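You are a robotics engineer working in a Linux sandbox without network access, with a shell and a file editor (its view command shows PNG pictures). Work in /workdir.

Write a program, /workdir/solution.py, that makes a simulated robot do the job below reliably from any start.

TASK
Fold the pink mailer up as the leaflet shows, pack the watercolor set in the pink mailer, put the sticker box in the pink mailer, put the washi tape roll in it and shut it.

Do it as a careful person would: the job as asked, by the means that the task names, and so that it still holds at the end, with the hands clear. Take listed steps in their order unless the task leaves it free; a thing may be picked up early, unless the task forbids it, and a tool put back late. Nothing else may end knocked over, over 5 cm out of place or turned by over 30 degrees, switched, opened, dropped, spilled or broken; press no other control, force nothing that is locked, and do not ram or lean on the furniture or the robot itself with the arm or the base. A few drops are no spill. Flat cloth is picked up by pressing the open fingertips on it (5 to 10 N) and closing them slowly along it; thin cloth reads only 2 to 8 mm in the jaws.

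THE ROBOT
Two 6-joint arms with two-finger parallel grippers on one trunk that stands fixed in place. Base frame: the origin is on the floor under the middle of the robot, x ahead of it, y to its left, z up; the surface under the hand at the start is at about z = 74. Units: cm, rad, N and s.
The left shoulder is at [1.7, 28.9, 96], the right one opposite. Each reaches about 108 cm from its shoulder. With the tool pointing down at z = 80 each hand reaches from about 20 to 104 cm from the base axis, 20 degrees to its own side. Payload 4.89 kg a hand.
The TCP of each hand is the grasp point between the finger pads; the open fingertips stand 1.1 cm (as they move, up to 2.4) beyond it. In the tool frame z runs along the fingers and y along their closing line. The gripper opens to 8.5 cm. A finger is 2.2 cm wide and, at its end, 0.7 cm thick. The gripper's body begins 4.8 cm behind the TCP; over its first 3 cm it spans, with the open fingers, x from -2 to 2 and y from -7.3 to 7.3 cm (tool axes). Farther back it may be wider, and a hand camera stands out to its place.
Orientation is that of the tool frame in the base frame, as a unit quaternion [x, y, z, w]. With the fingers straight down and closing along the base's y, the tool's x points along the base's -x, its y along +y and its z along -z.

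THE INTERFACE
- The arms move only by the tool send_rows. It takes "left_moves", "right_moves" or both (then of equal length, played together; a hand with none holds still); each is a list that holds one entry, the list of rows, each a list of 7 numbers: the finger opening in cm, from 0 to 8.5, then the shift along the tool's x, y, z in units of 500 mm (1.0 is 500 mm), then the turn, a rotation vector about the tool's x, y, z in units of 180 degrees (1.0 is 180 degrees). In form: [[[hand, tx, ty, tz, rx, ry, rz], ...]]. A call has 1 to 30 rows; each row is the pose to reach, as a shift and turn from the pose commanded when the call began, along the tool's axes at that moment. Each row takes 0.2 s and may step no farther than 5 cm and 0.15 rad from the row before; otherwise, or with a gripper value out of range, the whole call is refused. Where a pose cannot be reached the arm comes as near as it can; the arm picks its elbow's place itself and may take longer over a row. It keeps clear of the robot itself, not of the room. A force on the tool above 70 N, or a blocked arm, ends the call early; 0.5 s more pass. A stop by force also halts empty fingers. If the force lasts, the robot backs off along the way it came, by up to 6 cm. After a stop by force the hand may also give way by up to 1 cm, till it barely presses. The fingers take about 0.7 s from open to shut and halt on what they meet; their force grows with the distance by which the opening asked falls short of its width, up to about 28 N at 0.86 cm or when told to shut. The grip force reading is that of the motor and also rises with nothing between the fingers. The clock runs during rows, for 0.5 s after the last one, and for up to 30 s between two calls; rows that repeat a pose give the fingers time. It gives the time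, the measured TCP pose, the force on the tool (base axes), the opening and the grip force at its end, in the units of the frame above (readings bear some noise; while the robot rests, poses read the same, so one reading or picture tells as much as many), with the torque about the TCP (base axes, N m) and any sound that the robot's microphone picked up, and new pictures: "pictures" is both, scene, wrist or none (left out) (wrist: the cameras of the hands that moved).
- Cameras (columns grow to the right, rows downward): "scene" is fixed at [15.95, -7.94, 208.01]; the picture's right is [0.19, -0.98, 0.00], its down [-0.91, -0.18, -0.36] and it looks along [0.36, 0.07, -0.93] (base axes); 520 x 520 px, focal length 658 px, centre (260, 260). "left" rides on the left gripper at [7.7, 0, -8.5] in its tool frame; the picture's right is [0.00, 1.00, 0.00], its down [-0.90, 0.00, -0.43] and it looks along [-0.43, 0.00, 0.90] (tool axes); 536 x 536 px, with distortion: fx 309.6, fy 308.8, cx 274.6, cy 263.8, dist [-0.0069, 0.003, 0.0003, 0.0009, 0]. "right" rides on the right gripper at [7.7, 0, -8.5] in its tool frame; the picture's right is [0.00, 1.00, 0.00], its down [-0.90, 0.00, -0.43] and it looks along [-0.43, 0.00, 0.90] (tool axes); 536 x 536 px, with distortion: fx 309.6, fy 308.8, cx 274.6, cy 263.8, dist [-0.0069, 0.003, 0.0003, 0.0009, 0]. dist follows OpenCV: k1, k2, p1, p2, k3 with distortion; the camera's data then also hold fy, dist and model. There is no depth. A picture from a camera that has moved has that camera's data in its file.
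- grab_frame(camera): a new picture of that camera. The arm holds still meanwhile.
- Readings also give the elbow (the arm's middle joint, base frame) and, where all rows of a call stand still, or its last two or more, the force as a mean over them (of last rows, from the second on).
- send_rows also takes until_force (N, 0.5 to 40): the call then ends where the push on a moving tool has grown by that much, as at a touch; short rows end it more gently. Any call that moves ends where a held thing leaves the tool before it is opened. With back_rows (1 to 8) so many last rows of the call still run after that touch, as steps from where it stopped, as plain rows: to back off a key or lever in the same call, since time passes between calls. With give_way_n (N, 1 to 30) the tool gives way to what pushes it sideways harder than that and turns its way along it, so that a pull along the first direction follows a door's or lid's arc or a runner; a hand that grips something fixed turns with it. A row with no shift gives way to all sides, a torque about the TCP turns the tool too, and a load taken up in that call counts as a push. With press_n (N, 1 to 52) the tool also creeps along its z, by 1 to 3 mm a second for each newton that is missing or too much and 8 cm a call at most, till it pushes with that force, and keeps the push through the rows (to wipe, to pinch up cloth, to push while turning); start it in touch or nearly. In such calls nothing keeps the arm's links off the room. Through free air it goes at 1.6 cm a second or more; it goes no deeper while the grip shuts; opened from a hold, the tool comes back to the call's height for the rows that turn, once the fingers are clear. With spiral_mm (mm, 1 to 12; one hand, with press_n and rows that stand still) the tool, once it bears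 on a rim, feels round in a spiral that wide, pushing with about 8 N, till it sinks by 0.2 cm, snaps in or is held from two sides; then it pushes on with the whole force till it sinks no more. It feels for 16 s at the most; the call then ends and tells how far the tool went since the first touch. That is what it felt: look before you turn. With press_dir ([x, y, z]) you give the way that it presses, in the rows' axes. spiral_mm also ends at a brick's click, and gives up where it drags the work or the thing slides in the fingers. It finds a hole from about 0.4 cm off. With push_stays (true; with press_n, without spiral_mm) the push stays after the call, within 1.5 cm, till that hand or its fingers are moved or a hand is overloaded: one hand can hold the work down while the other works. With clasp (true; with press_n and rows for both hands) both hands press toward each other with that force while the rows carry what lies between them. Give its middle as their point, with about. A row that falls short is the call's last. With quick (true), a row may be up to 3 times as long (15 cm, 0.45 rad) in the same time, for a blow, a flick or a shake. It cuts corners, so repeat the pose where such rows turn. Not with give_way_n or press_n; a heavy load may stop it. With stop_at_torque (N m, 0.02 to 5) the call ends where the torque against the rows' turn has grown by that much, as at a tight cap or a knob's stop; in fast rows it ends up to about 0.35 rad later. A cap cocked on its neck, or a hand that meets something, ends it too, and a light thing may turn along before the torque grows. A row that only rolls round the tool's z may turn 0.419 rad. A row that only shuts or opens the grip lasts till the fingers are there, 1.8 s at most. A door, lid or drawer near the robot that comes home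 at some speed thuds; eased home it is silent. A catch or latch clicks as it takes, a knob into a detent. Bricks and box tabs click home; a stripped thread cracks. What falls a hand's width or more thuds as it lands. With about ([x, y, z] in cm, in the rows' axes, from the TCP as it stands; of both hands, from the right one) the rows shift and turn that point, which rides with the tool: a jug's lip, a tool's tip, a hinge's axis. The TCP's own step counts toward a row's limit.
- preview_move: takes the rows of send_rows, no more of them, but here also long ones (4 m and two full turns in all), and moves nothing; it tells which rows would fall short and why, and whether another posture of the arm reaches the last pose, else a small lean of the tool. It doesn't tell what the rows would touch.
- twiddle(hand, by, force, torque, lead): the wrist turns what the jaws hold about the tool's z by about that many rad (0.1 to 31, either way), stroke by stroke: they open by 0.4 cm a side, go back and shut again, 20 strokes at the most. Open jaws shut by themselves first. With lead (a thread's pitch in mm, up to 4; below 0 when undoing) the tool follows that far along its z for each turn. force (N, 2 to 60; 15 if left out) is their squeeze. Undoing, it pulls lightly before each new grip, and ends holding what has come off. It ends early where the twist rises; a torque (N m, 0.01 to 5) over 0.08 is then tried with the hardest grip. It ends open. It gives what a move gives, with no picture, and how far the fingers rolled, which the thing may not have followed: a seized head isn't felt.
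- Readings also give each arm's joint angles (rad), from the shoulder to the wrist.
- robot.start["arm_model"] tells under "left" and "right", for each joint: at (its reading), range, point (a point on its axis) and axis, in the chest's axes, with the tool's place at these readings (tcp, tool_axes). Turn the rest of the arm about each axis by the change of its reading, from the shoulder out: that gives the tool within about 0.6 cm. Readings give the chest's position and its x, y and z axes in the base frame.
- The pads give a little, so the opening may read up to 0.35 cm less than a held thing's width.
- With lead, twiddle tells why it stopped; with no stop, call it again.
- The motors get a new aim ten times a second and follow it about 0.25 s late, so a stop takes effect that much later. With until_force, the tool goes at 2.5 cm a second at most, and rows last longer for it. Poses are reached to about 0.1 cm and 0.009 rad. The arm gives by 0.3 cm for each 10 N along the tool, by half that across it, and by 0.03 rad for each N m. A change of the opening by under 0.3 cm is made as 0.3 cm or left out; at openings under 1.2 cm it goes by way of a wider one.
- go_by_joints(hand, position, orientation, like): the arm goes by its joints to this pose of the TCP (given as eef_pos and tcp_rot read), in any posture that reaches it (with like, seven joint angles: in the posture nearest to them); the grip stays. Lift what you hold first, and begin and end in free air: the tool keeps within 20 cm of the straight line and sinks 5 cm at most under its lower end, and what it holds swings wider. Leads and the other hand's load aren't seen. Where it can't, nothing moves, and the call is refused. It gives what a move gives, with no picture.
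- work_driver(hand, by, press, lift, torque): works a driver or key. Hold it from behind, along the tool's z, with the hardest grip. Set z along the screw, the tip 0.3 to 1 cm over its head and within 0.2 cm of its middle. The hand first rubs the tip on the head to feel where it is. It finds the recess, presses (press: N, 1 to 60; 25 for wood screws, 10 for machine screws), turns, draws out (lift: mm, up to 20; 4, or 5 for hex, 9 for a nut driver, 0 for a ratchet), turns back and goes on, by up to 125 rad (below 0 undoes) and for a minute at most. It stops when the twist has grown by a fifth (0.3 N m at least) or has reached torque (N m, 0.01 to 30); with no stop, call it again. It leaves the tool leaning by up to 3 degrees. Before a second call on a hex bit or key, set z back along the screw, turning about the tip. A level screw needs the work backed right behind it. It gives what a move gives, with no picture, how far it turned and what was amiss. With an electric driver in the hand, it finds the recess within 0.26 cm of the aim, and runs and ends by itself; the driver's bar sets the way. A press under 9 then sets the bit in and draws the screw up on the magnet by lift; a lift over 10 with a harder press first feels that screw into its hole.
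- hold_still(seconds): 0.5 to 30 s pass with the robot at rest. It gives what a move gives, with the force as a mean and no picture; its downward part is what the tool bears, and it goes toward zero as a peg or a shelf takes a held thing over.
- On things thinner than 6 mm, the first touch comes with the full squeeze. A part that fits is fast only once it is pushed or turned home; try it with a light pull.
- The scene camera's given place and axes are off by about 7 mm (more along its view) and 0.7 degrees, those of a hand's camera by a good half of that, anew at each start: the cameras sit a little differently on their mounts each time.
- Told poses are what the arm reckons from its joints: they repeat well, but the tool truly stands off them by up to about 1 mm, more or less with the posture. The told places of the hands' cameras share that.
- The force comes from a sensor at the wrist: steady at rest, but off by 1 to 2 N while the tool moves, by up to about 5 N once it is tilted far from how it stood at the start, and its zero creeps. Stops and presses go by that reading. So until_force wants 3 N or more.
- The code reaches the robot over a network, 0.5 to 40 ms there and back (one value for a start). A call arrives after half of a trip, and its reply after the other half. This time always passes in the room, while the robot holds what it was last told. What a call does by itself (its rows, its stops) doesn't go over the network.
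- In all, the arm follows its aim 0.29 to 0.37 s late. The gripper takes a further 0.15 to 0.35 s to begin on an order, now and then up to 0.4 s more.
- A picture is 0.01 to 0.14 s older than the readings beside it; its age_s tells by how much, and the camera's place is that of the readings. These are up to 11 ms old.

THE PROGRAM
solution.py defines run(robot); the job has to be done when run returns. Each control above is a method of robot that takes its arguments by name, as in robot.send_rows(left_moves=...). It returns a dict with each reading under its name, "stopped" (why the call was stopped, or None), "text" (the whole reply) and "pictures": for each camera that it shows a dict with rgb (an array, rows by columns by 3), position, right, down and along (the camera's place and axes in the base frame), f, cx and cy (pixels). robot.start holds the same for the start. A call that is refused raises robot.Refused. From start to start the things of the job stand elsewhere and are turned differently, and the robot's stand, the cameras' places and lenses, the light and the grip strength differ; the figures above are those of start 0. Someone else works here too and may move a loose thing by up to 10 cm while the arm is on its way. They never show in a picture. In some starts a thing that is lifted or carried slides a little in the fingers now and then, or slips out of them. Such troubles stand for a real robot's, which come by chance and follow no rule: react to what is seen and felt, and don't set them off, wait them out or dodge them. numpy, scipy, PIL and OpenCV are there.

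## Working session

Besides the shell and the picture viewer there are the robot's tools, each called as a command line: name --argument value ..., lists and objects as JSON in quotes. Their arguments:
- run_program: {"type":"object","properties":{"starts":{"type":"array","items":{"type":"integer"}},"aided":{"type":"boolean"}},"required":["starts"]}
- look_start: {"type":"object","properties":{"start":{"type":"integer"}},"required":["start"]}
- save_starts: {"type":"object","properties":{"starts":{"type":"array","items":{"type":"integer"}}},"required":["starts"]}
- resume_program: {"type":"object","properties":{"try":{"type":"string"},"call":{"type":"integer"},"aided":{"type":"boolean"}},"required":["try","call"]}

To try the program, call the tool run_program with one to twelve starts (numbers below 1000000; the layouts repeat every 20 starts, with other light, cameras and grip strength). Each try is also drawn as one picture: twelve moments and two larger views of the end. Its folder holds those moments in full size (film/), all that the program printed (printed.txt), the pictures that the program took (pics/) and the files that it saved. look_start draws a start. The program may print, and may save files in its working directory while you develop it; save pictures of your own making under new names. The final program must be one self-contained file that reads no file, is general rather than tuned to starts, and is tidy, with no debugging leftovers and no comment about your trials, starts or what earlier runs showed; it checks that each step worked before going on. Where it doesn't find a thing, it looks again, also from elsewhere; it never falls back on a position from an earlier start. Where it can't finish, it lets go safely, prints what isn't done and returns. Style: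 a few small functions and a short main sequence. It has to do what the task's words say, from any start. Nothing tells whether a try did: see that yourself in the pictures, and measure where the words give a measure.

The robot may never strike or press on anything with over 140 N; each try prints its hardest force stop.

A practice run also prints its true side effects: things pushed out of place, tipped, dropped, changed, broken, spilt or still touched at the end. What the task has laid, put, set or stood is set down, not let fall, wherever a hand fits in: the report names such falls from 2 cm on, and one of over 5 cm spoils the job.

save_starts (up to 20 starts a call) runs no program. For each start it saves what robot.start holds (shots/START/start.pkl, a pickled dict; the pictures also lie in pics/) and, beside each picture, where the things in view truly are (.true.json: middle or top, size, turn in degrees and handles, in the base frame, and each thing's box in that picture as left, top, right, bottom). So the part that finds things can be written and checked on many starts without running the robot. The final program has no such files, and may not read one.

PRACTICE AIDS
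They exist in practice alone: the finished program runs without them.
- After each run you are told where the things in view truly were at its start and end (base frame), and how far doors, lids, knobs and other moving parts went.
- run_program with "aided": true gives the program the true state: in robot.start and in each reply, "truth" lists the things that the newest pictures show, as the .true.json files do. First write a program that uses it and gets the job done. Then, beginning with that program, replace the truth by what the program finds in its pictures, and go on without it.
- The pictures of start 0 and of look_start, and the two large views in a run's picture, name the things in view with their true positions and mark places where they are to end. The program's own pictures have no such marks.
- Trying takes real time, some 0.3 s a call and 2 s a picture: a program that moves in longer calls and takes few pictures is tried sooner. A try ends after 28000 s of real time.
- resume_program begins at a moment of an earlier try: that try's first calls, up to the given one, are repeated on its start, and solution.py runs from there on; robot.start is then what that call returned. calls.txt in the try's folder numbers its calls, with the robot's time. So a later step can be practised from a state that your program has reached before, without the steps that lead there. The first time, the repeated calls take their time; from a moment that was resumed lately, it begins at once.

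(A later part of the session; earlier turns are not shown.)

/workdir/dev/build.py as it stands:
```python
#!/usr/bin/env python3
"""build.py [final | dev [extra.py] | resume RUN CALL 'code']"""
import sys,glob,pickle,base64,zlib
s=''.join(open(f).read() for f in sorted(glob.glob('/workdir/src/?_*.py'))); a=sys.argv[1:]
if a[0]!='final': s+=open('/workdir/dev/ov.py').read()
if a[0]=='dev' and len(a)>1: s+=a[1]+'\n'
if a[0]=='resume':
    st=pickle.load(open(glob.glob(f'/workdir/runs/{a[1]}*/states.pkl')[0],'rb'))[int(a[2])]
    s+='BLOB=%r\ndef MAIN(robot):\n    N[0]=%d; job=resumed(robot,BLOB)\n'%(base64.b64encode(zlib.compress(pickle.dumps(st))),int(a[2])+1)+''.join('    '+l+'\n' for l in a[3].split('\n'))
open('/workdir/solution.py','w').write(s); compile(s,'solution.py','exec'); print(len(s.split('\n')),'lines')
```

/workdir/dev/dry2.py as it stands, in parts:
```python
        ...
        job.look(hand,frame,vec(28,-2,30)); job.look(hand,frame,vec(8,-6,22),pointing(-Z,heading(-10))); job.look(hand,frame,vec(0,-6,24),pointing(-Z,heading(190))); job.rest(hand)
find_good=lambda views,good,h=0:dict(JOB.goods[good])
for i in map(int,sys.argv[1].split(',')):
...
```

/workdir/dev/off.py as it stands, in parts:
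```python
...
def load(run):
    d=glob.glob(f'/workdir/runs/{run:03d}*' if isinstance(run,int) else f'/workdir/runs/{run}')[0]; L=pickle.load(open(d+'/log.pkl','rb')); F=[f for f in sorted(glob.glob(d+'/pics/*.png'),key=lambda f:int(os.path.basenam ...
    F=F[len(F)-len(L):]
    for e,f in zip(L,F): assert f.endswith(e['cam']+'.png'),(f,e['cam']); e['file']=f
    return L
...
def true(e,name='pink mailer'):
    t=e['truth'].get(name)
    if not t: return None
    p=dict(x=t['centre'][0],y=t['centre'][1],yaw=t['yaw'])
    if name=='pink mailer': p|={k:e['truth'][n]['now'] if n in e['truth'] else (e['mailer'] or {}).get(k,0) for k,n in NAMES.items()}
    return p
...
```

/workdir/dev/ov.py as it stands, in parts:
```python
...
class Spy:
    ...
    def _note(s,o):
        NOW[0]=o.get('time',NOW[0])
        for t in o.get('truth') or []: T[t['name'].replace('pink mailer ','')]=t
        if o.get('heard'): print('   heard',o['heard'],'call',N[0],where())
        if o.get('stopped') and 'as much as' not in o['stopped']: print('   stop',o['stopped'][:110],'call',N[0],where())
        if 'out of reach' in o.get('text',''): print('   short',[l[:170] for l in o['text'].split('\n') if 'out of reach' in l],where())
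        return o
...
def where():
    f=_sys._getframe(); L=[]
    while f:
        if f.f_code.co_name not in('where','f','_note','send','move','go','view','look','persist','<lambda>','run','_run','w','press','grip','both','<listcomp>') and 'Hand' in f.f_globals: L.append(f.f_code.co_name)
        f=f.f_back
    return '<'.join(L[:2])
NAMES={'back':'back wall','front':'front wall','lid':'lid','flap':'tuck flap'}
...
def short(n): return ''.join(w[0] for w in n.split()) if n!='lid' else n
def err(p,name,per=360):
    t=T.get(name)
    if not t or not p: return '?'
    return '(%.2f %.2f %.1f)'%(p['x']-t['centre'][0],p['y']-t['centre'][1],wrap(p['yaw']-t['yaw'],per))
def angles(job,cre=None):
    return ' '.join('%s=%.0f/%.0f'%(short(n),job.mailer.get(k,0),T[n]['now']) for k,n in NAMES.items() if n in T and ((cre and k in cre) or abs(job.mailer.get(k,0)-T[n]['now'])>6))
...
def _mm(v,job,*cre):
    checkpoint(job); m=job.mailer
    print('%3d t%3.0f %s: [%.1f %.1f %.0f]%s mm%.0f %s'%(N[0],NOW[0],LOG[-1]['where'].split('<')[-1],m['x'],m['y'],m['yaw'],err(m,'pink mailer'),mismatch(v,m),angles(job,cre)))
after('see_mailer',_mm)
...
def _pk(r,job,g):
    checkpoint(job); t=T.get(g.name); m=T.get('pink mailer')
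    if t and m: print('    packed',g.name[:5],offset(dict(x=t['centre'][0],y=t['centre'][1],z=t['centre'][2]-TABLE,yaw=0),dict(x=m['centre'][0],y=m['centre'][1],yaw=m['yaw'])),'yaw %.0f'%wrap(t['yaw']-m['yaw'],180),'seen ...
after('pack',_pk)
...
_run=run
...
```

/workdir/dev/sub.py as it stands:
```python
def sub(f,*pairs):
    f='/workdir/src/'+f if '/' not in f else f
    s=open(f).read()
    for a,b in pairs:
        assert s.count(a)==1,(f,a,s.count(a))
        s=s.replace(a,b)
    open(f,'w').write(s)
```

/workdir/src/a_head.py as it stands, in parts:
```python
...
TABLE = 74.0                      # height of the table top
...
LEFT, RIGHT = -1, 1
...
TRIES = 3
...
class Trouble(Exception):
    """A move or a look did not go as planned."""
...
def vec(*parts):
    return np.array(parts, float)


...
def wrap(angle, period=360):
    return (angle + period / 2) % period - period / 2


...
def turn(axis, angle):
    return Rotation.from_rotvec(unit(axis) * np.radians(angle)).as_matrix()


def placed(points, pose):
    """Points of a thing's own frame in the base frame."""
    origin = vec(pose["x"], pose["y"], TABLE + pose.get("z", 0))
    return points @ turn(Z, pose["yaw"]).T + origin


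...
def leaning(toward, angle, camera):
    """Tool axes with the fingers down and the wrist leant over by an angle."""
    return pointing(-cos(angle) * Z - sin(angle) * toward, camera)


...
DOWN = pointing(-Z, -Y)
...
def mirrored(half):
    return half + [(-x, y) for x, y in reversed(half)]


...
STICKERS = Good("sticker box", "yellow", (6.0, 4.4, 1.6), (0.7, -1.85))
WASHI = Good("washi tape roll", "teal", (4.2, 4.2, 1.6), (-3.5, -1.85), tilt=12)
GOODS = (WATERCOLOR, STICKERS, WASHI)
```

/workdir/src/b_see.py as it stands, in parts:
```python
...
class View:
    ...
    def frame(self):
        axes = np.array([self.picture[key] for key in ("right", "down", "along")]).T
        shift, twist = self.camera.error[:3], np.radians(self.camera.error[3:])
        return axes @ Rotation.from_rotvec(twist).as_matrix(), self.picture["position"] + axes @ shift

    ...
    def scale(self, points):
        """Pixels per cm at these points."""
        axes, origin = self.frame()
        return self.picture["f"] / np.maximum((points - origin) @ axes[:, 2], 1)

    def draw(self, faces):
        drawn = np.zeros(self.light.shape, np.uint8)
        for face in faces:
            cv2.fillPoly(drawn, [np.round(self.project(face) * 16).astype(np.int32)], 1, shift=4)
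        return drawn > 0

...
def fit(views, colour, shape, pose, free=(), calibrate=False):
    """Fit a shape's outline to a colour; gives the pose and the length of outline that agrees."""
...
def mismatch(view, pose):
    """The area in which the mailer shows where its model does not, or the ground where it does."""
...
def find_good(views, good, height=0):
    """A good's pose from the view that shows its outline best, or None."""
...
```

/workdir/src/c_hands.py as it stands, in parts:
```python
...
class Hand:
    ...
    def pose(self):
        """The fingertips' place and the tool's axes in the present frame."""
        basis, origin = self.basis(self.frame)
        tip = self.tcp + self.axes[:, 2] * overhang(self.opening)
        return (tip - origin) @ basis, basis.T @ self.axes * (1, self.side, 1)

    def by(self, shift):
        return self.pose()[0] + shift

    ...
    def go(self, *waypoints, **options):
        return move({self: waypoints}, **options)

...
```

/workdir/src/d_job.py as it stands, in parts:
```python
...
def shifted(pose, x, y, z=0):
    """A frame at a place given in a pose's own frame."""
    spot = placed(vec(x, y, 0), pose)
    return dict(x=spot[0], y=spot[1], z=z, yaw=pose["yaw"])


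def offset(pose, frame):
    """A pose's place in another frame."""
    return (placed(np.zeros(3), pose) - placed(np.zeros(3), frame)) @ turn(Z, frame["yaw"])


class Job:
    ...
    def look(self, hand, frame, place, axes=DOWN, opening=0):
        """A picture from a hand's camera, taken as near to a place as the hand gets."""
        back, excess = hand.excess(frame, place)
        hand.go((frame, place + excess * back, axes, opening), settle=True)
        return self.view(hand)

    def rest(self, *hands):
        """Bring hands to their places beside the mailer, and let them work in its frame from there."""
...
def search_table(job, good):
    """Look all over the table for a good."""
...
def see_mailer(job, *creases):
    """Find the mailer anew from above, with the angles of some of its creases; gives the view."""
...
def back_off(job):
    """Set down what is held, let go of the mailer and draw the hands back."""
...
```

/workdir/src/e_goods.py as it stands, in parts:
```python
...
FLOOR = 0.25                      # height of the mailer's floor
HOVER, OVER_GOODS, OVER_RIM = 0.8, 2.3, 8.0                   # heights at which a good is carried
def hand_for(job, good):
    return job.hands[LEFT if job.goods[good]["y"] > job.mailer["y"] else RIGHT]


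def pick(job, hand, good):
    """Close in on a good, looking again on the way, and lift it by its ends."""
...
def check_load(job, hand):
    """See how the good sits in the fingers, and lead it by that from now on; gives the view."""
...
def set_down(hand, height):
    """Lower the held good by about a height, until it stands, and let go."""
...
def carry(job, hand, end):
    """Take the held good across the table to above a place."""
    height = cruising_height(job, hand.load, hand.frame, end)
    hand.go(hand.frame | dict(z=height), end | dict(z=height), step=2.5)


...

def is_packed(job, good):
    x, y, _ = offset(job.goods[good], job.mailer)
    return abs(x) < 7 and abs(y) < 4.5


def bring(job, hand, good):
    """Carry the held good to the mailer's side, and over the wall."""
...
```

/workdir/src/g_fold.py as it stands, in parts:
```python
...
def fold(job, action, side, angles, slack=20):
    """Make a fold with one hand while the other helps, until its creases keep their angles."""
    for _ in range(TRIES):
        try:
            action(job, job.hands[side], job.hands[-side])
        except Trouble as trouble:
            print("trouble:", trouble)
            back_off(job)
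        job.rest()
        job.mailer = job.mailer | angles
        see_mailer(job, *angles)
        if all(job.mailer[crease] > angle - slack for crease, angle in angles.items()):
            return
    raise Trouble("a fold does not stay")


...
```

View /workdir/v/m.png

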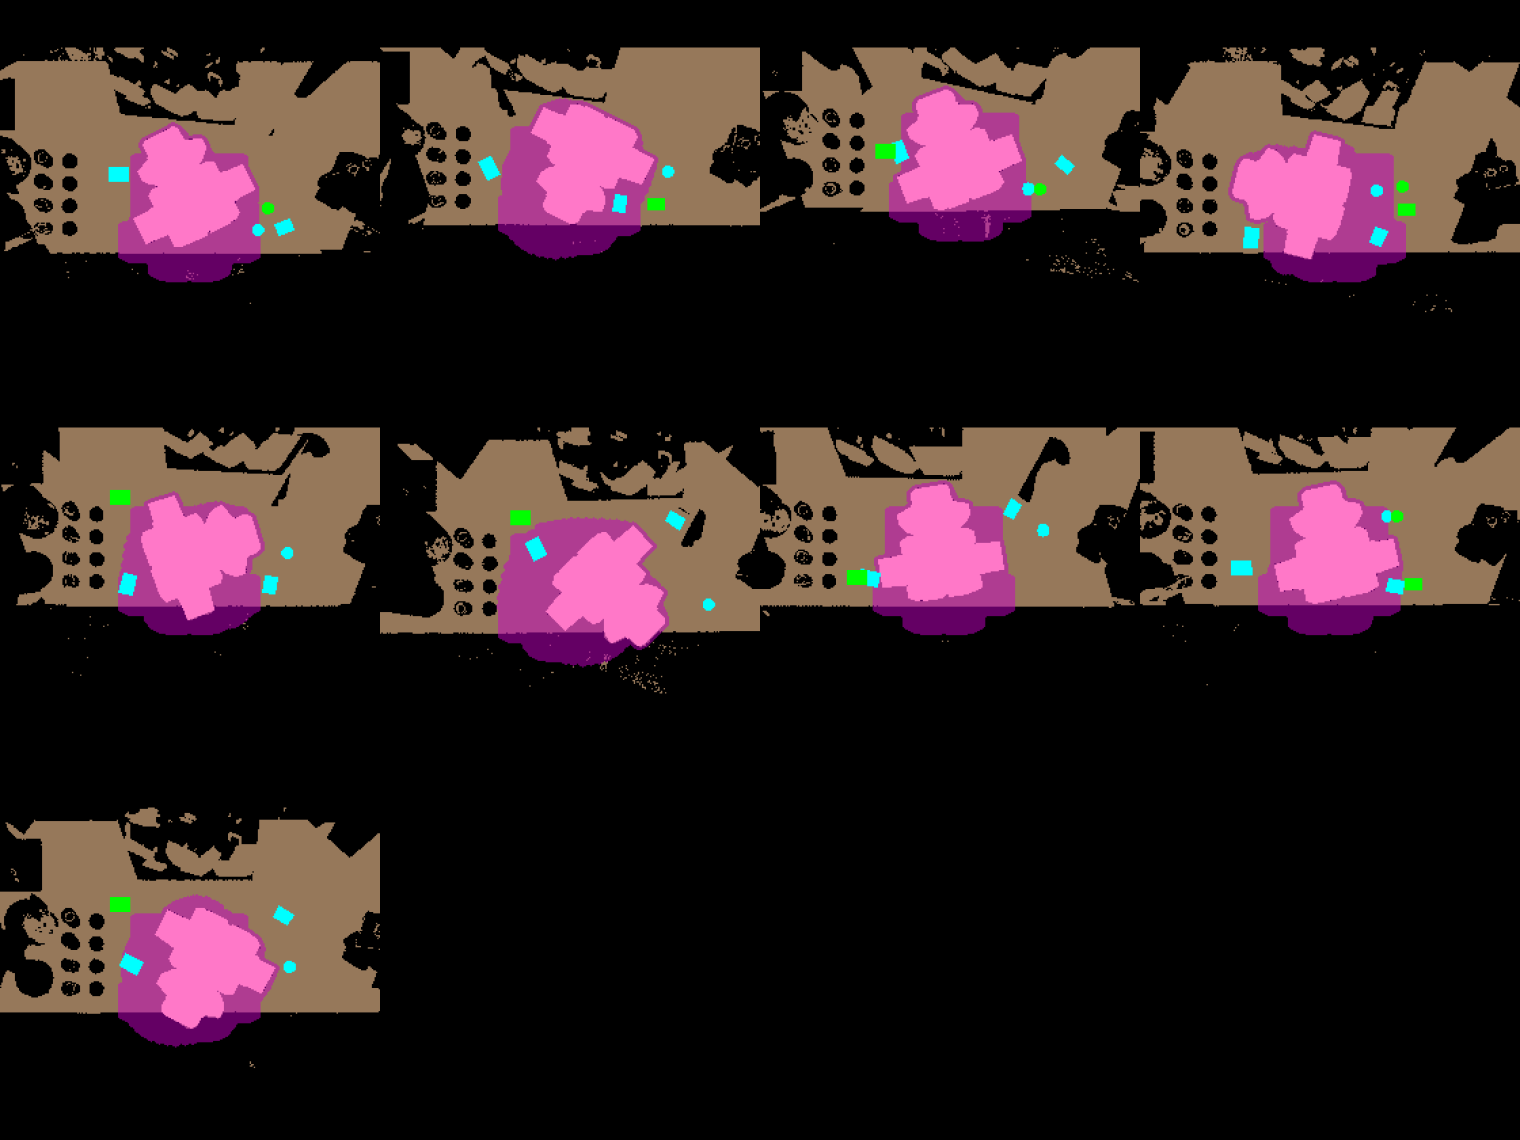

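```bash
cd /workdir/dev; python3 - <<'E'
s=open('/workdir/src/e_goods.py').read()
s=s[:s.index('def is_packed')]+'''def bring(job, hand, place):
    """Carry the held good to the mailer's side, and over the wall to above a place in it."""
    x, y, _ = offset(hand.frame, job.mailer)
    if abs(x) < 22:
        carry(job, hand, shifted(job.mailer, 22 * hand.side, y) | dict(yaw=hand.frame["yaw"]))
    carry(job, hand, shifted(job.mailer, 22 * hand.side, -1))
    beside = shifted(job.mailer, (10.5 + hand.load.radius) * hand.side, -1, OVER_GOODS)
    hand.go(beside, beside | dict(z=OVER_RIM), shifted(job.mailer, *place, OVER_RIM), step=2.5)


def put_in(job, hand, good):
    """Lower a good into the mailer, move it back to leave the front free for the flap, and set it down."""
    entry = good.place - (0, 0.7)
    pick(job, hand, good)
    bring(job, hand, entry)
    view = check_load(job, hand)
    job.mailer = fit([view], "pink", mailer_faces, job.mailer)[0]
    tilted = turn(Y, good.tilt * hand.side) @ hand.pose()[1]
    way_in = (shifted(job.mailer, *entry, OVER_RIM), tilted), shifted(job.mailer, *entry, FLOOR + HOVER)
    if mismatch(view, job.mailer) < 15 and not hand.go(*way_in, step=0.5, until_force=5):
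        hand.go(shifted(job.mailer, *good.place, FLOOR + HOVER), step=0.5)
    elif hand.tcp[2] > TABLE + 6:
        hand.go(hand.by(2 * Z), (shifted(job.mailer, 24 * hand.side, -1, OVER_RIM), Z))
        raise Trouble("the way into the mailer is not as it was seen")
    set_down(hand, HOVER)


def push_aside(job, hand, good):
    """Push a good in the mailer to the right, to make room for the next."""
    def at(x, z):
        return shifted(job.mailer, x, good.place[1]), vec(0, 0, z), DOWN, 0

    hand.go(at(-4, 11), at(-4, 4))
    if not hand.go(at(-4, FLOOR + 0.4), step=0.5, until_force=5):
        hand.go(at(-0.6, FLOOR + 0.4), step=0.7)
    hand.go(hand.by(vec(-0.4 * hand.side, 0, 1.5)), hand.by(10 * Z))


def shows_inside(view, mailer, good):
    """Whether a good's colour shows within the mailer's rim."""
    rim = placed(np.pad(mirrored([(8, -5.5), (8, 5.5)]), ((0, 0), (0, 1))), mailer | dict(z=6.5))
    return np.sum(view.draw([rim]) & view.pure[good.colour]) / view.scale(rim - 4.5 * Z).mean() ** 2 > 2.5


def pack(job, good):
    """Put a good into the mailer until it is seen to lie there."""
    for _ in range(2 * TRIES):
        hand = hand_for(job, good)
        attempt(job, put_in, hand, good)
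        hand.go((job.mailer, vec(18, -3, 20), DOWN))
        job.rest(hand)
        view = see_mailer(job, "lid")
        if shows_inside(view, job.mailer, good):
            return
        job.goods[good] = find_good([view], good) or search_table(job, good)
    raise Trouble(f"the {good.name} does not get into the mailer")
'''
open('/workdir/src/e_goods.py','w').write(s)
E
grep -n "attempt\|persist" ../src/*.py
```

```text
../src/d_job.py:124:def persist(job, step, *details):
../src/e_goods.py:145:        attempt(job, put_in, hand, good)
../src/f_place.py:80:            persist(job, park, good, area)
../src/g_fold.py:179:    persist(job, survey)
../src/g_fold.py:180:    persist(job, slide_to_edge)
../src/g_fold.py:191:    persist(job, draw_in)
../src/h_shut.py:94:    steps += [(f"the {good.name} is not packed", lambda job, good=good: persist(job, pack, good)) for good in GOODS]
```

```bash
cd /workdir/dev; python3 - <<'E'
from sub import sub
sub('e_goods.py',
("hand.go(hand.by(2 * Z), (shifted(job.mailer, 24 * hand.side, -1, OVER_RIM), Z))","hand.go(hand.by(3 * Z), hand.by(24 * X + 3 * Z))"),
('''    set_down(hand, HOVER)

''','''    set_down(hand, HOVER)
    hand.go((job.mailer, vec(18, -3, 20), DOWN))

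'''),
('''def push_aside(job, hand, good):
    """Push a good in the mailer to the right, to make room for the next."""
    def at(x, z):
        return shifted(job.mailer, x, good.place[1]), vec(0, 0, z), DOWN, 0

    hand.go(at(-4, 11), at(-4, 4))
    if not hand.go(at(-4, FLOOR + 0.4), step=0.5, until_force=5):
        hand.go(at(-0.6, FLOOR + 0.4), step=0.7)
    hand.go(hand.by(vec(-0.4 * hand.side, 0, 1.5)), hand.by(10 * Z))
''','''def push_aside(job, good):
    """Push a good in the mailer to the right, to make room for the next."""
    hand, y = job.hands[RIGHT], good.place[1]
    hand.go(vec(-4, y, 11), vec(-4, y, 4))
    if not hand.go(vec(-4, y, FLOOR + 0.4), step=0.5, until_force=5):
        hand.go(vec(-0.6, y, FLOOR + 0.4), step=0.7)
    hand.go(hand.by(1.5 * Z - 0.3 * X), hand.by(10 * Z), vec(18, -3, 20))
    job.rest(hand)
'''),
('''        attempt(job, put_in, hand, good)
        hand.go((job.mailer, vec(18, -3, 20), DOWN))
''','''        attempt(job, put_in, hand, good)
'''),
('''        if shows_inside(view, job.mailer, good):
            return
''','''        if shows_inside(view, job.mailer, good):
            if good is STICKERS:
                persist(job, push_aside, good)
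            return
'''))
sub('d_job.py',('''def persist(job, step, *details):
    """Do a step; after trouble, back off and do it again."""
    for _ in range(TRIES):
        try:
            return step(job, *details)
        except Trouble as trouble:
            print("trouble:", trouble)
            back_off(job)
            if job.goods:
                see_mailer(job)
''','''def attempt(job, step, *details):
    """Do a step, and back off after trouble; gives whether it went well."""
    try:
        step(job, *details)
    except Trouble as trouble:
        print("trouble:", trouble)
        back_off(job)
        return False
    return True


def persist(job, step, *details):
    """Do a step; after trouble, look and do it again."""
    for _ in range(TRIES):
        if attempt(job, step, *details):
            return
        if job.goods:
            see_mailer(job)
'''))
sub('g_fold.py',('''        try:
            action(job, job.hands[side], job.hands[-side])
        except Trouble as trouble:
            print("trouble:", trouble)
            back_off(job)
''','''        attempt(job, action, job.hands[side], job.hands[-side])
'''))
sub('h_shut.py',("lambda job, good=good: persist(job, pack, good))","lambda job, good=good: pack(job, good))"))
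sub('/workdir/dev/ov.py',(",'seen',offset(job.goods[g],job.mailer)[:2])",",'tilt',t['tilt'])"),
("'<listcomp>')","'<listcomp>','attempt')"),
("t=T.get(g.name); m=T.get('pink mailer')\n    if t and m: print(","m=T.get('pink mailer')\n    for g,t in [(g,T.get(g.name)) for g in (GOODS if g is WASHI else [g])]: print("),
("    print('%3d t%3.0f %s: [%.1f %.1f %.0f]%s mm%.0f %s'%(N[0],NOW[0],LOG[-1]['where'].split('<')[-1],m['x'],m['y'],m['yaw'],err(m,'pink mailer'),mismatch(v,m),angles(job,cre)))",
 """    t=T.get('pink mailer'); big=t and (np.hypot(m['x']-t['centre'][0],m['y']-t['centre'][1])>0.25 or abs(wrap(m['yaw']-t['yaw']))>1.2); mm=mismatch(v,m)
    s='%d t%.0f %s [%.1f %.1f %.0f]%s%s %s'%(N[0],NOW[0],LOG[-1]['where'].split('<')[-1][:5],m['x'],m['y'],m['yaw'],err(m,'pink mailer')*bool(big),' mm%.0f'%mm*bool(mm>9),angles(job,cre))
    open('full.txt','a').write(s+'\\n')
    if VERBOSE: print(s)"""))
sub('/workdir/dev/dry2.py',("find_good=lambda","shows_inside=lambda *a:True\nfind_good=lambda"))
E
python3 dry2.py 4,2,5,19 all 2>&1 | tail -12
python3 - <<'E'
exec(open('off.py').read())
for r in ('037_start28','037_start4'):
  for e in load(r):
    if e['where'] in('see_mailer<pack','see_mailer<draw_in'):
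        v=view(e); m=true(e); rim=placed(np.pad(mirrored([(8, -5.5), (8, 5.5)]), ((0, 0), (0, 1))), m | dict(z=6.5))
        print([round(np.sum(v.draw([rim]) & v.pure[g.colour]) / v.scale(rim - 4.5 * Z).mean() ** 2,1) for g in GOODS])
E
```

```text
== layout 4
time 722 calls 289
== layout 2
time 725 calls 289
== layout 5
time 728 calls 289
== layout 19
time 703 calls 272
[np.float64(0.0), np.float64(0.0), np.float64(0.0)]
[np.float64(22.4), np.float64(0.8), np.float64(0.5)]
[np.float64(22.6), np.float64(29.8), np.float64(0.5)]
[np.float64(22.4), np.float64(30.5), np.float64(10.5)]
[np.float64(0.0), np.float64(0.0), np.float64(0.0)]
[np.float64(21.1), np.float64(0.7), np.float64(0.6)]
[np.float64(20.9), np.float64(29.5), np.float64(0.6)]
[np.float64(21.1), np.float64(30.0), np.float64(10.6)]
```

```bash
cd /workdir/dev; cat > t2.txt <<'E'
def MAIN(robot):
    _run(robot); job=J[0]; h=job.hands[RIGHT]
    job.look(h,job.mailer,vec(22,5,8),leaning(X,35,-Y)); job.rest()
    job.look(h,job.mailer,vec(22,0,6),leaning(X,50,-Y)); job.rest()
    print('final',*['%s=%.0f'%(short(n),T[n]['now']) for n in NAMES.values() if n in T and abs(T[n]['now']-90)>3 or n=='lid'])
E
sed -i "s/        if o.get('heard'): print(/        if o.get('heard') and (VERBOSE or o['heard']!='click, click'): print(/; s/if o.get('stopped') and 'as much as' not in o\['stopped'\]:/if o.get('stopped') and 'as much as' not in o['stopped'] and (VERBOSE or 'held thing' not in o['stopped']):/" ov.py
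./build.py dev "$(cat t2.txt)"
```

```text
1291 lines
```

run_program --starts '[49,51,54,56,57,58,42,45,46,55,43,48]' --aided true

```text
start 49: the program ran to its end; ended at 661 s after 282 calls; force stops 0; side effects: none; picture: runs/039_start49/film.png
truly, at the start (base frame, cm): pink mailer middle [68.9, -8.2, 74.1], turned -105.0 degrees; watercolor set middle [70.6, 19.9, 74.8], turned -17.0 degrees; pink mailer inside top [69.3, -8.3, 74.3], turned -105.0 degrees; sticker box middle [75.4, -45.4, 74.8], turned -168.0 degrees; washi tape roll middle [64.5, -47.8, 74.8], turned -145.0 degrees; pink mailer left front ear middle [63.3, 4.7, 74.1], turned to -0.0 degrees (shut 90.0, open 0.0); pink mailer left outer wall middle [72.0, 3.5, 74.1], turned to -0.0 degrees (shut 90.0, open 0.0); pink mailer left wall top middle [72.9, 7.0, 74.1], turned to 0.0 degrees (shut 90.0, open 0.0); pink mailer left inner wall middle [73.8, 10.4, 74.1], turned to 0.0 degrees (shut 90.0, open 0.0); pink mailer front wall middle [60.3, -5.9, 74.1], turned to 0.0 degrees (shut 90.0, open 0.0); pink mailer left back ear middle [80.2, 0.2, 74.1], turned to 0.0 degrees (shut 90.0, open 0.0); pink mailer back wall middle [77.5, -10.5, 74.1], turned to -0.0 degrees (shut 90.0, open 0.0); pink mailer right front ear middle [57.6, -16.5, 74.1], turned to -0.0 degrees (shut 90.0, open 0.0); cup lid middle [66.2, 29.0, 75.1], turned 90.0 degrees; cup lid middle [58.0, 29.0, 75.1], turned 90.0 degrees; pink mailer right inner wall middle [64.0, -26.7, 74.1], turned to 0.0 degrees (shut 90.0, open 0.0)
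truly, at the end (base frame, cm): pink mailer middle [57.3, -5.6, 74.1], turned -88.0 degrees; watercolor set middle [60.2, -5.5, 75.1], turned -88.0 degrees; pink mailer inside top [57.7, -5.6, 74.3], turned -88.0 degrees; pink mailer left wall top middle [57.0, 2.9, 80.7], turned to 89.3 degrees (shut 90.0, open 0.0); pink mailer right wall top middle [57.6, -14.1, 80.6], turned to 90.8 degrees (shut 90.0, open 0.0); cup lid middle [58.0, 29.0, 75.1], turned 90.0 degrees; pink mailer left outer wall middle [57.0, 3.3, 77.4], turned to 89.6 degrees (shut 90.0, open 0.0); pink mailer right outer wall middle [57.7, -14.4, 77.4], turned to 89.6 degrees (shut 90.0, open 0.0); pink mailer left lid wing middle [57.2, 2.1, 78.0], turned to 89.1 degrees (shut 90.0, open 0.0); pink mailer right lid wing middle [57.7, -13.3, 78.0], turned to 89.8 degrees (shut 90.0, open 0.0); pink mailer left inner wall middle [57.0, 2.5, 77.5], turned to 90.0 degrees (shut 90.0, open 0.0); pink mailer right front ear middle [54.5, -14.2, 77.3], turned to 89.5 degrees (shut 90.0, open 0.0); pink mailer right inner wall middle [57.6, -13.7, 77.4], turned to 88.6 degrees (shut 90.0, open 0.0); pink mailer left front ear middle [53.8, 2.8, 77.3], turned to 89.5 degrees (shut 90.0, open 0.0); cup lid middle [66.2, 29.0, 75.1], turned 90.0 degrees; poaching cup middle [58.0, 37.5, 75.8], turned -90.0 degrees
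truly, parts that move: pink mailer left front ear turns from 90 (shut) to 0 (open) degrees: -0 at the start, -23.9 to 160.1 on the way, 89.5 at the end; pink mailer left outer wall turns from 90 (shut) to 0 (open) degrees: -0 at the start, -0 to 90.5 on the way, 89.6 at the end; pink mailer left wall top turns from 90 (shut) to 0 (open) degrees: 0 at the start, 0 to 90.5 on the way, 89.3 at the end; pink mailer left inner wall turns from 90 (shut) to 0 (open) degrees: 0 at the start, 0 to 107.3 on the way, 90 at the end; pink mailer front wall turns from 90 (shut) to 0 (open) degrees: 0 at the start, -0.7 to 145.1 on the way, 89.4 at the end; pink mailer left back ear turns from 90 (shut) to 0 (open) degrees: 0 at the start, -22.7 to 157.7 on the way, 89.5 at the end; pink mailer back wall turns from 90 (shut) to 0 (open) degrees: -0 at the start, -0.5 to 144.6 on the way, 90.9 at the end; pink mailer right front ear turns from 90 (shut) to 0 (open) degrees: -0 at the start, -23.9 to 161.8 on the way, 89.5 at the end
 16 survey edge 49.58 (-0.04 0.09 0.1) (0.01 0.08 0.2) (-0.03 -0.11 -1.8) (0.06 0.04 0.0)
    goal y -6 []
    load water (-0.10 0.18 -0.2) dz -0.05 tilt 0 w 7.20 f 18
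    packed water [0.  3.  1.1] yaw 0 tilt 0
    packed stick [ 0.6 -1.7  1.1] yaw 0 tilt 0
    packed water [0.  3.  1.1] yaw 0 tilt 0
    packed stick [ 0.6 -1.7  1.1] yaw 1 tilt 0
    packed washi [-3.7 -2.6  2. ] yaw -64 tilt 29
final lid=92
end t661 calls 282 real 3232 14:57

start 51: the program ran to its end; ended at 319 s after 131 calls; force stops 0; side effects: none; picture: runs/039_start51/film.png
truly, at the start (base frame, cm): pink mailer middle [57.5, 6.0, 74.1], turned -98.0 degrees; watercolor set middle [72.5, 30.8, 74.8], turned 167.0 degrees; pink mailer inside top [57.9, 6.0, 74.3], turned -98.0 degrees; sticker box middle [58.5, -37.9, 74.8], turned 55.0 degrees; washi tape roll middle [64.5, -21.6, 74.8], turned -62.0 degrees; pink mailer right inner wall middle [54.9, -13.0, 74.1], turned to 0.0 degrees (shut 90.0, open 0.0); pink mailer right wall top middle [55.4, -9.5, 74.1], turned to 0.0 degrees (shut 90.0, open 0.0); pink mailer right outer wall middle [55.9, -6.0, 74.1], turned to -0.0 degrees (shut 90.0, open 0.0); cup lid middle [69.4, 44.0, 75.1], turned 90.0 degrees; pink mailer right back ear middle [64.7, -6.1, 74.1], turned to 0.0 degrees (shut 90.0, open 0.0); cup lid middle [77.6, 44.0, 75.1], turned 90.0 degrees; pink mailer left inner wall middle [60.1, 25.1, 74.1], turned to 0.0 degrees (shut 90.0, open 0.0); cup lid middle [61.2, 44.0, 75.1], turned 90.0 degrees; pink mailer left wall top middle [59.7, 21.6, 74.1], turned to 0.0 degrees (shut 90.0, open 0.0); pink mailer right lid wing middle [73.7, -6.4, 74.1], turned to 0.0 degrees (shut 90.0, open 0.0); pink mailer left back ear middle [67.7, 15.7, 74.1], turned to 0.0 degrees (shut 90.0, open 0.0)
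truly, at the end (base frame, cm): pink mailer middle [47.2, 3.9, 74.1], turned -93.0 degrees; watercolor set middle [72.5, 30.8, 74.8], turned 167.0 degrees; pink mailer inside top [47.6, 3.9, 74.3], turned -93.0 degrees; sticker box middle [58.5, -37.9, 74.8], turned 55.0 degrees; washi tape roll middle [64.5, -21.6, 74.8], turned -62.0 degrees; pink mailer right lid wing middle [54.2, -6.5, 85.9], turned to 0.0 degrees (shut 90.0, open 0.0); pink mailer left lid wing middle [55.2, 13.7, 85.9], turned to 0.0 degrees (shut 90.0, open 0.0); pink mailer tuck flap middle [57.2, 3.5, 93.9], turned to 1.0 degrees (shut 90.0, open 0.0); pink mailer right inner wall middle [46.3, -15.3, 74.2], turned to -0.0 degrees (shut 90.0, open 0.0); pink mailer left wall top middle [47.6, 12.4, 80.7], turned to 88.3 degrees (shut 90.0, open 0.0); pink mailer right wall top middle [46.4, -11.7, 74.2], turned to -0.0 degrees (shut 90.0, open 0.0); pink mailer right back ear middle [50.0, -4.7, 77.4], turned to 90.9 degrees (shut 90.0, open 0.0); pink mailer right front ear middle [43.5, -4.3, 77.4], turned to 93.4 degrees (shut 90.0, open 0.0); pink mailer lid middle [54.7, 3.6, 85.9], turned to -15.2 degrees (shut 90.0, open 0.0); pink mailer right outer wall middle [46.6, -8.2, 74.2], turned to 0.0 degrees (shut 90.0, open 0.0); pink mailer left outer wall middle [47.6, 12.8, 77.4], turned to 89.6 degrees (shut 90.0, open 0.0)
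truly, parts that move: pink mailer right inner wall turns from 90 (shut) to 0 (open) degrees: 0 at the start, 0 to 0 on the way, -0 at the end; pink mailer right wall top turns from 90 (shut) to 0 (open) degrees: 0 at the start, 0 to 0 on the way, -0 at the end; pink mailer right outer wall turns from 90 (shut) to 0 (open) degrees: -0 at the start, -0 to -0 on the way, 0 at the end; pink mailer right back ear turns from 90 (shut) to 0 (open) degrees: 0 at the start, -16 to 157.4 on the way, 90.9 at the end; pink mailer left inner wall turns from 90 (shut) to 0 (open) degrees: 0 at the start, 0 to 108.3 on the way, 91.1 at the end; pink mailer left wall top turns from 90 (shut) to 0 (open) degrees: 0 at the start, 0 to 89.3 on the way, 88.3 at the end; pink mailer right lid wing turns from 90 (shut) to 0 (open) degrees: 0 at the start, 0 to 0 on the way, 0 at the end; pink mailer left back ear turns from 90 (shut) to 0 (open) degrees: 0 at the start, -22.7 to 160 on the way, 89.5 at the end
 16 survey edge 44.65 (0.03 0.00 0.2) (-0.06 0.01 0.5) (0.15 -0.04 -0.6) (0.00 -0.10 0.0)
    goal y 4 []
Gave up (the mailer is not clearly seen): the mailer is not folded up; the watercolor set is not packed; the sticker box is not packed; the washi tape roll is not packed; the mailer is not shut
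final lid=-15 tf=1 llw=0 rfe=93 row=0 rwt=-0 riw=-0 rlw=0
end t319 calls 131 real 1461 14:58

start 54: the program ran to its end; ended at 760 s after 342 calls; force stops 0; side effects: none; picture: runs/039_start54/film.png
truly, at the start (base frame, cm): pink mailer middle [56.1, 6.6, 74.1], turned -59.0 degrees; watercolor set middle [58.8, 33.0, 74.8], turned -99.0 degrees; pink mailer inside top [56.4, 6.8, 74.3], turned -59.0 degrees; sticker box middle [67.8, -27.2, 74.8], turned 34.0 degrees; washi tape roll middle [50.0, -18.8, 74.8], turned 92.0 degrees; pink mailer left outer wall middle [49.9, 17.0, 74.1], turned to -0.0 degrees (shut 90.0, open 0.0); pink mailer left back ear middle [58.0, 20.6, 74.1], turned to 0.0 degrees (shut 90.0, open 0.0); pink mailer left wall top middle [48.0, 20.1, 74.1], turned to 0.0 degrees (shut 90.0, open 0.0); pink mailer left inner wall middle [46.2, 23.1, 74.1], turned to 0.0 degrees (shut 90.0, open 0.0); pink mailer left front ear middle [42.9, 11.6, 74.1], turned to -0.0 degrees (shut 90.0, open 0.0); pink mailer back wall middle [63.7, 11.2, 74.1], turned to -0.0 degrees (shut 90.0, open 0.0); pink mailer left lid wing middle [66.1, 24.4, 74.1], turned to 0.0 degrees (shut 90.0, open 0.0); pink mailer front wall middle [48.5, 2.1, 74.1], turned to 0.0 degrees (shut 90.0, open 0.0); pink mailer lid middle [71.2, 15.7, 74.1], turned to -0.0 degrees (shut 90.0, open 0.0); pink mailer right front ear middle [54.2, -7.3, 74.1], turned to -0.0 degrees (shut 90.0, open 0.0); pink mailer right inner wall middle [66.0, -9.9, 74.1], turned to 0.0 degrees (shut 90.0, open 0.0)
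truly, at the end (base frame, cm): pink mailer middle [54.3, 0.3, 74.1], turned -90.0 degrees; watercolor set middle [57.2, 0.4, 75.1], turned -90.0 degrees; pink mailer inside top [54.7, 0.3, 74.3], turned -90.0 degrees; sticker box middle [52.4, -3.4, 75.1], turned 88.0 degrees; pink mailer left wall top middle [54.2, 8.9, 80.7], turned to 87.1 degrees (shut 90.0, open 0.0); pink mailer right wall top middle [54.3, -8.2, 80.7], turned to 90.1 degrees (shut 90.0, open 0.0); pink mailer left outer wall middle [54.2, 9.2, 77.4], turned to 89.6 degrees (shut 90.0, open 0.0); pink mailer right outer wall middle [54.3, -8.5, 77.4], turned to 89.6 degrees (shut 90.0, open 0.0); pink mailer left lid wing middle [54.4, 8.1, 78.0], turned to 89.3 degrees (shut 90.0, open 0.0); pink mailer right lid wing middle [54.4, -7.4, 78.0], turned to 89.2 degrees (shut 90.0, open 0.0); pink mailer left inner wall middle [54.2, 8.5, 77.5], turned to 92.3 degrees (shut 90.0, open 0.0); pink mailer right inner wall middle [54.3, -7.8, 77.5], turned to 89.3 degrees (shut 90.0, open 0.0); cup lid middle [53.0, 44.0, 75.1], turned 90.0 degrees; pink mailer lid middle [54.3, 0.3, 80.4], turned to 91.4 degrees (shut 90.0, open 0.0); pink mailer back wall middle [59.8, 0.3, 77.4], turned to 90.9 degrees (shut 90.0, open 0.0); pink mailer front wall middle [48.6, 0.3, 77.4], turned to 89.4 degrees (shut 90.0, open 0.0)
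truly, parts that move: pink mailer left outer wall turns from 90 (shut) to 0 (open) degrees: -0 at the start, -0 to 90.4 on the way, 89.6 at the end; pink mailer left back ear turns from 90 (shut) to 0 (open) degrees: 0 at the start, -23.1 to 159.6 on the way, 89.5 at the end; pink mailer left wall top turns from 90 (shut) to 0 (open) degrees: 0 at the start, 0 to 88.3 on the way, 87.1 at the end; pink mailer left inner wall turns from 90 (shut) to 0 (open) degrees: 0 at the start, 0 to 107.5 on the way, 92.3 at the end; pink mailer left front ear turns from 90 (shut) to 0 (open) degrees: -0 at the start, -27.9 to 158.1 on the way, 89.5 at the end; pink mailer back wall turns from 90 (shut) to 0 (open) degrees: -0 at the start, -0.6 to 144.8 on the way, 90.9 at the end; pink mailer left lid wing turns from 90 (shut) to 0 (open) degrees: 0 at the start, 0 to 154.7 on the way, 89.3 at the end; pink mailer front wall turns from 90 (shut) to 0 (open) degrees: 0 at the start, -0.7 to 146.7 on the way, 89.4 at the end
 16 survey edge 44.65 (-0.04 0.04 -0.1) (0.01 0.07 -0.2) (0.03 -0.02 0.8) (0.10 -0.04 0.0)
    goal y 0 ['washi']
    load water (-0.19 0.07 -0.1) dz 0.05 tilt 0 w 7.20 f 19
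    packed water [0.1 3.  1.1] yaw -1 tilt 0
    packed stick [ 3.8 -1.9  1.1] yaw -2 tilt 0
    packed water [0.1 3.  1.1] yaw -1 tilt 0
    packed stick [ 3.8 -1.9  1.1] yaw -2 tilt 0
    packed washi [-3.5 -1.8  1.1] yaw 2 tilt 0
final lid=91
end t760 calls 342 real 3641 14:58

start 56: the program ran to its end; ended at 349 s after 152 calls; force stops 0; side effects: none; picture: runs/039_start56/film.png
truly, at the start (base frame, cm): pink mailer middle [59.5, -10.8, 74.1], turned -73.0 degrees; watercolor set middle [54.8, 21.9, 74.8], turned 0.0 degrees; pink mailer inside top [59.9, -10.7, 74.3], turned -73.0 degrees; sticker box middle [62.2, -45.9, 74.8], turned 129.0 degrees; washi tape roll middle [75.6, -34.2, 74.8], turned -2.0 degrees; pink mailer left inner wall middle [53.8, 7.5, 74.1], turned to 0.0 degrees (shut 90.0, open 0.0); pink mailer left wall top middle [54.8, 4.2, 74.1], turned to 0.0 degrees (shut 90.0, open 0.0); pink mailer left outer wall middle [55.9, 0.8, 74.1], turned to -0.0 degrees (shut 90.0, open 0.0); pink mailer left back ear middle [64.6, 2.3, 74.1], turned to 0.0 degrees (shut 90.0, open 0.0); pink mailer left front ear middle [47.9, -2.9, 74.1], turned to -0.0 degrees (shut 90.0, open 0.0); pink mailer left lid wing middle [73.4, 4.1, 74.1], turned to 0.0 degrees (shut 90.0, open 0.0); pink mailer back wall middle [68.0, -8.1, 74.1], turned to -0.0 degrees (shut 90.0, open 0.0); pink mailer front wall middle [51.1, -13.4, 74.1], turned to 0.0 degrees (shut 90.0, open 0.0); cup lid middle [53.0, 34.0, 75.1], turned 90.0 degrees; cup lid middle [61.2, 34.0, 75.1], turned 90.0 degrees; pink mailer lid middle [76.4, -5.5, 74.1], turned to -0.0 degrees (shut 90.0, open 0.0)
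truly, at the end (base frame, cm): pink mailer middle [47.2, -0.3, 74.1], turned -93.0 degrees; watercolor set middle [83.9, 25.4, 74.8], turned 90.0 degrees; pink mailer inside top [47.6, -0.3, 74.3], turned -93.0 degrees; sticker box middle [62.2, -45.9, 74.8], turned 129.0 degrees; washi tape roll middle [75.6, -34.2, 74.8], turned -2.0 degrees; pink mailer right lid wing middle [54.3, -10.7, 85.9], turned to -0.0 degrees (shut 90.0, open 0.0); pink mailer left lid wing middle [55.2, 9.5, 85.9], turned to 0.0 degrees (shut 90.0, open 0.0); pink mailer tuck flap middle [57.2, -0.7, 93.9], turned to 1.0 degrees (shut 90.0, open 0.0); pink mailer right inner wall middle [46.3, -19.5, 74.2], turned to -0.0 degrees (shut 90.0, open 0.0); pink mailer left wall top middle [47.6, 8.2, 80.7], turned to 89.6 degrees (shut 90.0, open 0.0); cup lid middle [53.0, 34.0, 75.1], turned 90.0 degrees; pink mailer right wall top middle [46.5, -16.0, 74.2], turned to -0.0 degrees (shut 90.0, open 0.0); pink mailer right back ear middle [50.1, -8.9, 77.4], turned to 90.5 degrees (shut 90.0, open 0.0); pink mailer right front ear middle [43.6, -8.5, 77.4], turned to 92.8 degrees (shut 90.0, open 0.0); pink mailer lid middle [54.8, -0.6, 85.9], turned to -14.7 degrees (shut 90.0, open 0.0); pink mailer right outer wall middle [46.7, -12.4, 74.2], turned to 0.0 degrees (shut 90.0, open 0.0)
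truly, parts that move: pink mailer left inner wall turns from 90 (shut) to 0 (open) degrees: 0 at the start, 0 to 105.8 on the way, 89.8 at the end; pink mailer left wall top turns from 90 (shut) to 0 (open) degrees: 0 at the start, 0 to 90.3 on the way, 89.6 at the end; pink mailer left outer wall turns from 90 (shut) to 0 (open) degrees: -0 at the start, -0 to 90.4 on the way, 89.6 at the end; pink mailer left back ear turns from 90 (shut) to 0 (open) degrees: 0 at the start, -22.7 to 160.7 on the way, 89.5 at the end; pink mailer left front ear turns from 90 (shut) to 0 (open) degrees: -0 at the start, -27.9 to 159.5 on the way, 89.5 at the end; pink mailer left lid wing turns from 90 (shut) to 0 (open) degrees: 0 at the start, 0 to 0 on the way, 0 at the end; pink mailer back wall turns from 90 (shut) to 0 (open) degrees: -0 at the start, -0.6 to 144.6 on the way, 87.5 at the end; pink mailer front wall turns from 90 (shut) to 0 (open) degrees: 0 at the start, -0.7 to 146.9 on the way, 87.8 at the end
 16 survey edge 44.72 (0.06 0.03 0.4) (0.09 0.04 0.1) (0.17 -0.02 -0.7) (0.16 -0.19 0.0)
    goal y 0 ['water']
Gave up (the mailer is not clearly seen): the mailer is not folded up; the watercolor set is not packed; the sticker box is not packed; the washi tape roll is not packed; the mailer is not shut
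final lid=-15 tf=1 llw=0 row=0 rwt=-0 riw=-0 rlw=-0
end t349 calls 152 real 1453 14:58

start 57: the program ran to its end; ended at 629 s after 287 calls; force stops 0; side effects: none; picture: runs/039_start57/film.png
truly, at the start (base frame, cm): pink mailer middle [58.0, 2.8, 74.1], turned -40.0 degrees; watercolor set middle [56.1, 35.1, 74.8], turned -8.0 degrees; pink mailer inside top [58.2, 3.1, 74.3], turned -40.0 degrees; sticker box middle [51.4, -25.4, 74.8], turned 105.0 degrees; washi tape roll middle [60.5, -26.4, 74.8], turned -161.0 degrees; pink mailer left lid wing middle [61.6, 22.8, 74.1], turned to 0.0 degrees (shut 90.0, open 0.0); pink mailer lid middle [69.3, 16.3, 74.1], turned to -0.0 degrees (shut 90.0, open 0.0); pink mailer left back ear middle [55.2, 16.6, 74.1], turned to 0.0 degrees (shut 90.0, open 0.0); pink mailer tuck flap middle [74.7, 22.7, 74.1], turned to -0.0 degrees (shut 90.0, open 0.0); pink mailer right front ear middle [60.8, -11.0, 74.1], turned to -0.0 degrees (shut 90.0, open 0.0); pink mailer back wall middle [63.7, 9.6, 74.1], turned to -0.0 degrees (shut 90.0, open 0.0); pink mailer front wall middle [52.3, -4.0, 74.1], turned to 0.0 degrees (shut 90.0, open 0.0); pink mailer left outer wall middle [48.7, 10.6, 74.1], turned to -0.0 degrees (shut 90.0, open 0.0); pink mailer right lid wing middle [77.1, 9.8, 74.1], turned to 0.0 degrees (shut 90.0, open 0.0); cup lid middle [64.4, 44.0, 75.1], turned 90.0 degrees; pink mailer left wall top middle [46.0, 12.9, 74.1], turned to 0.0 degrees (shut 90.0, open 0.0)
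truly, at the end (base frame, cm): pink mailer middle [55.1, 4.1, 74.1], turned -91.0 degrees; watercolor set middle [58.0, 4.0, 75.1], turned -90.0 degrees; pink mailer inside top [55.5, 4.1, 74.3], turned -91.0 degrees; pink mailer left wall top middle [55.3, 12.6, 80.7], turned to 88.1 degrees (shut 90.0, open 0.0); pink mailer right wall top middle [55.0, -4.4, 80.6], turned to 90.4 degrees (shut 90.0, open 0.0); pink mailer right outer wall middle [55.0, -4.7, 77.4], turned to 89.6 degrees (shut 90.0, open 0.0); pink mailer left outer wall middle [55.3, 13.0, 77.4], turned to 89.6 degrees (shut 90.0, open 0.0); pink mailer right lid wing middle [55.2, -3.6, 78.0], turned to 90.2 degrees (shut 90.0, open 0.0); pink mailer left lid wing middle [55.4, 11.8, 78.0], turned to 90.5 degrees (shut 90.0, open 0.0); pink mailer left inner wall middle [55.2, 12.2, 77.5], turned to 91.3 degrees (shut 90.0, open 0.0); pink mailer right inner wall middle [55.0, -4.0, 77.4], turned to 88.9 degrees (shut 90.0, open 0.0); cup lid middle [56.2, 44.0, 75.1], turned 90.0 degrees; cup lid middle [48.0, 44.0, 75.1], turned 90.0 degrees; cup lid middle [64.4, 44.0, 75.1], turned 90.0 degrees; pink mailer lid middle [55.2, 4.1, 80.4], turned to 91.5 degrees (shut 90.0, open 0.0); poaching cup middle [56.2, 52.5, 75.8], turned -90.0 degrees
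truly, parts that move: pink mailer left lid wing turns from 90 (shut) to 0 (open) degrees: 0 at the start, 0 to 156.8 on the way, 90.5 at the end; pink mailer lid turns from 90 (shut) to 0 (open) degrees: -0 at the start, -34.4 to 91.5 on the way, 91.5 at the end; pink mailer left back ear turns from 90 (shut) to 0 (open) degrees: 0 at the start, -23.1 to 158.1 on the way, 89.5 at the end; pink mailer tuck flap turns from 90 (shut) to 0 (open) degrees: -0 at the start, -0 to 114.8 on the way, 88.1 at the end; pink mailer right front ear turns from 90 (shut) to 0 (open) degrees: -0 at the start, -27.9 to 160.3 on the way, 89.5 at the end; pink mailer back wall turns from 90 (shut) to 0 (open) degrees: -0 at the start, -0.6 to 144.8 on the way, 90.9 at the end; pink mailer front wall turns from 90 (shut) to 0 (open) degrees: 0 at the start, -0.6 to 146.9 on the way, 89.4 at the end; pink mailer left outer wall turns from 90 (shut) to 0 (open) degrees: -0 at the start, -0 to 90.5 on the way, 89.6 at the end
 16 survey edge 39.63 (-0.03 0.05 -0.1) (-0.02 0.03 -0.0) (0.11 0.13 0.2) (0.04 0.08 0.0)
    goal y 4 []
    packed water [-0.1  3.   1.1] yaw 0 tilt 0
    load stick (-0.23 0.03 0.4) dz 0.10 tilt 0 w 5.97 f 10
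    load stick (-0.22 0.14 -0.1) dz 0.10 tilt 0 w 5.97 f 11
    packed stick [ 3.7 -1.7  1.1] yaw 0 tilt 0
    load washi (-0.17 0.11 0.0) dz 0.00 tilt 0 w 4.40 f 23
    packed water [-0.1  3.   1.1] yaw 0 tilt 0
    packed stick [ 3.7 -1.7  1.1] yaw 0 tilt 0
    packed washi [-3.6 -1.8  1.1] yaw -72 tilt 0
   stop stopped in row 20 (right hand): the arm was blocked; the commanded pose is now the measured one call 254 bend_flap<fold
trouble: stopped in row 20 (right hand): the arm was blocked; the commanded pose is now the measured one
final lid=92
end t629 calls 287 real 2920 14:58

start 58: the program ran to its end; ended at 638 s after 292 calls; force stops 0; side effects: none; picture: runs/039_start58/film.png
truly, at the start (base frame, cm): pink mailer middle [63.2, 7.8, 74.1], turned -61.0 degrees; watercolor set middle [67.1, 32.9, 74.8], turned -179.0 degrees; pink mailer inside top [63.5, 7.9, 74.3], turned -61.0 degrees; sticker box middle [67.1, -24.3, 74.8], turned 63.0 degrees; washi tape roll middle [56.8, -33.9, 74.8], turned 125.0 degrees; cup lid middle [61.2, 44.0, 75.1], turned 90.0 degrees; cup lid middle [69.4, 44.0, 75.1], turned 90.0 degrees; pink mailer left back ear middle [65.6, 21.6, 74.1], turned to 0.0 degrees (shut 90.0, open 0.0); pink mailer left lid wing middle [73.8, 25.1, 74.1], turned to 0.0 degrees (shut 90.0, open 0.0); pink mailer left inner wall middle [53.9, 24.6, 74.1], turned to 0.0 degrees (shut 90.0, open 0.0); cup lid middle [53.0, 44.0, 75.1], turned 90.0 degrees; pink mailer left wall top middle [55.6, 21.5, 74.1], turned to 0.0 degrees (shut 90.0, open 0.0); cup lid middle [77.6, 44.0, 75.1], turned 90.0 degrees; pink mailer left outer wall middle [57.4, 18.4, 74.1], turned to -0.0 degrees (shut 90.0, open 0.0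); poaching cup middle [61.2, 52.5, 75.8], turned -90.0 degrees; poaching cup middle [69.4, 52.5, 75.8], turned -90.0 degrees
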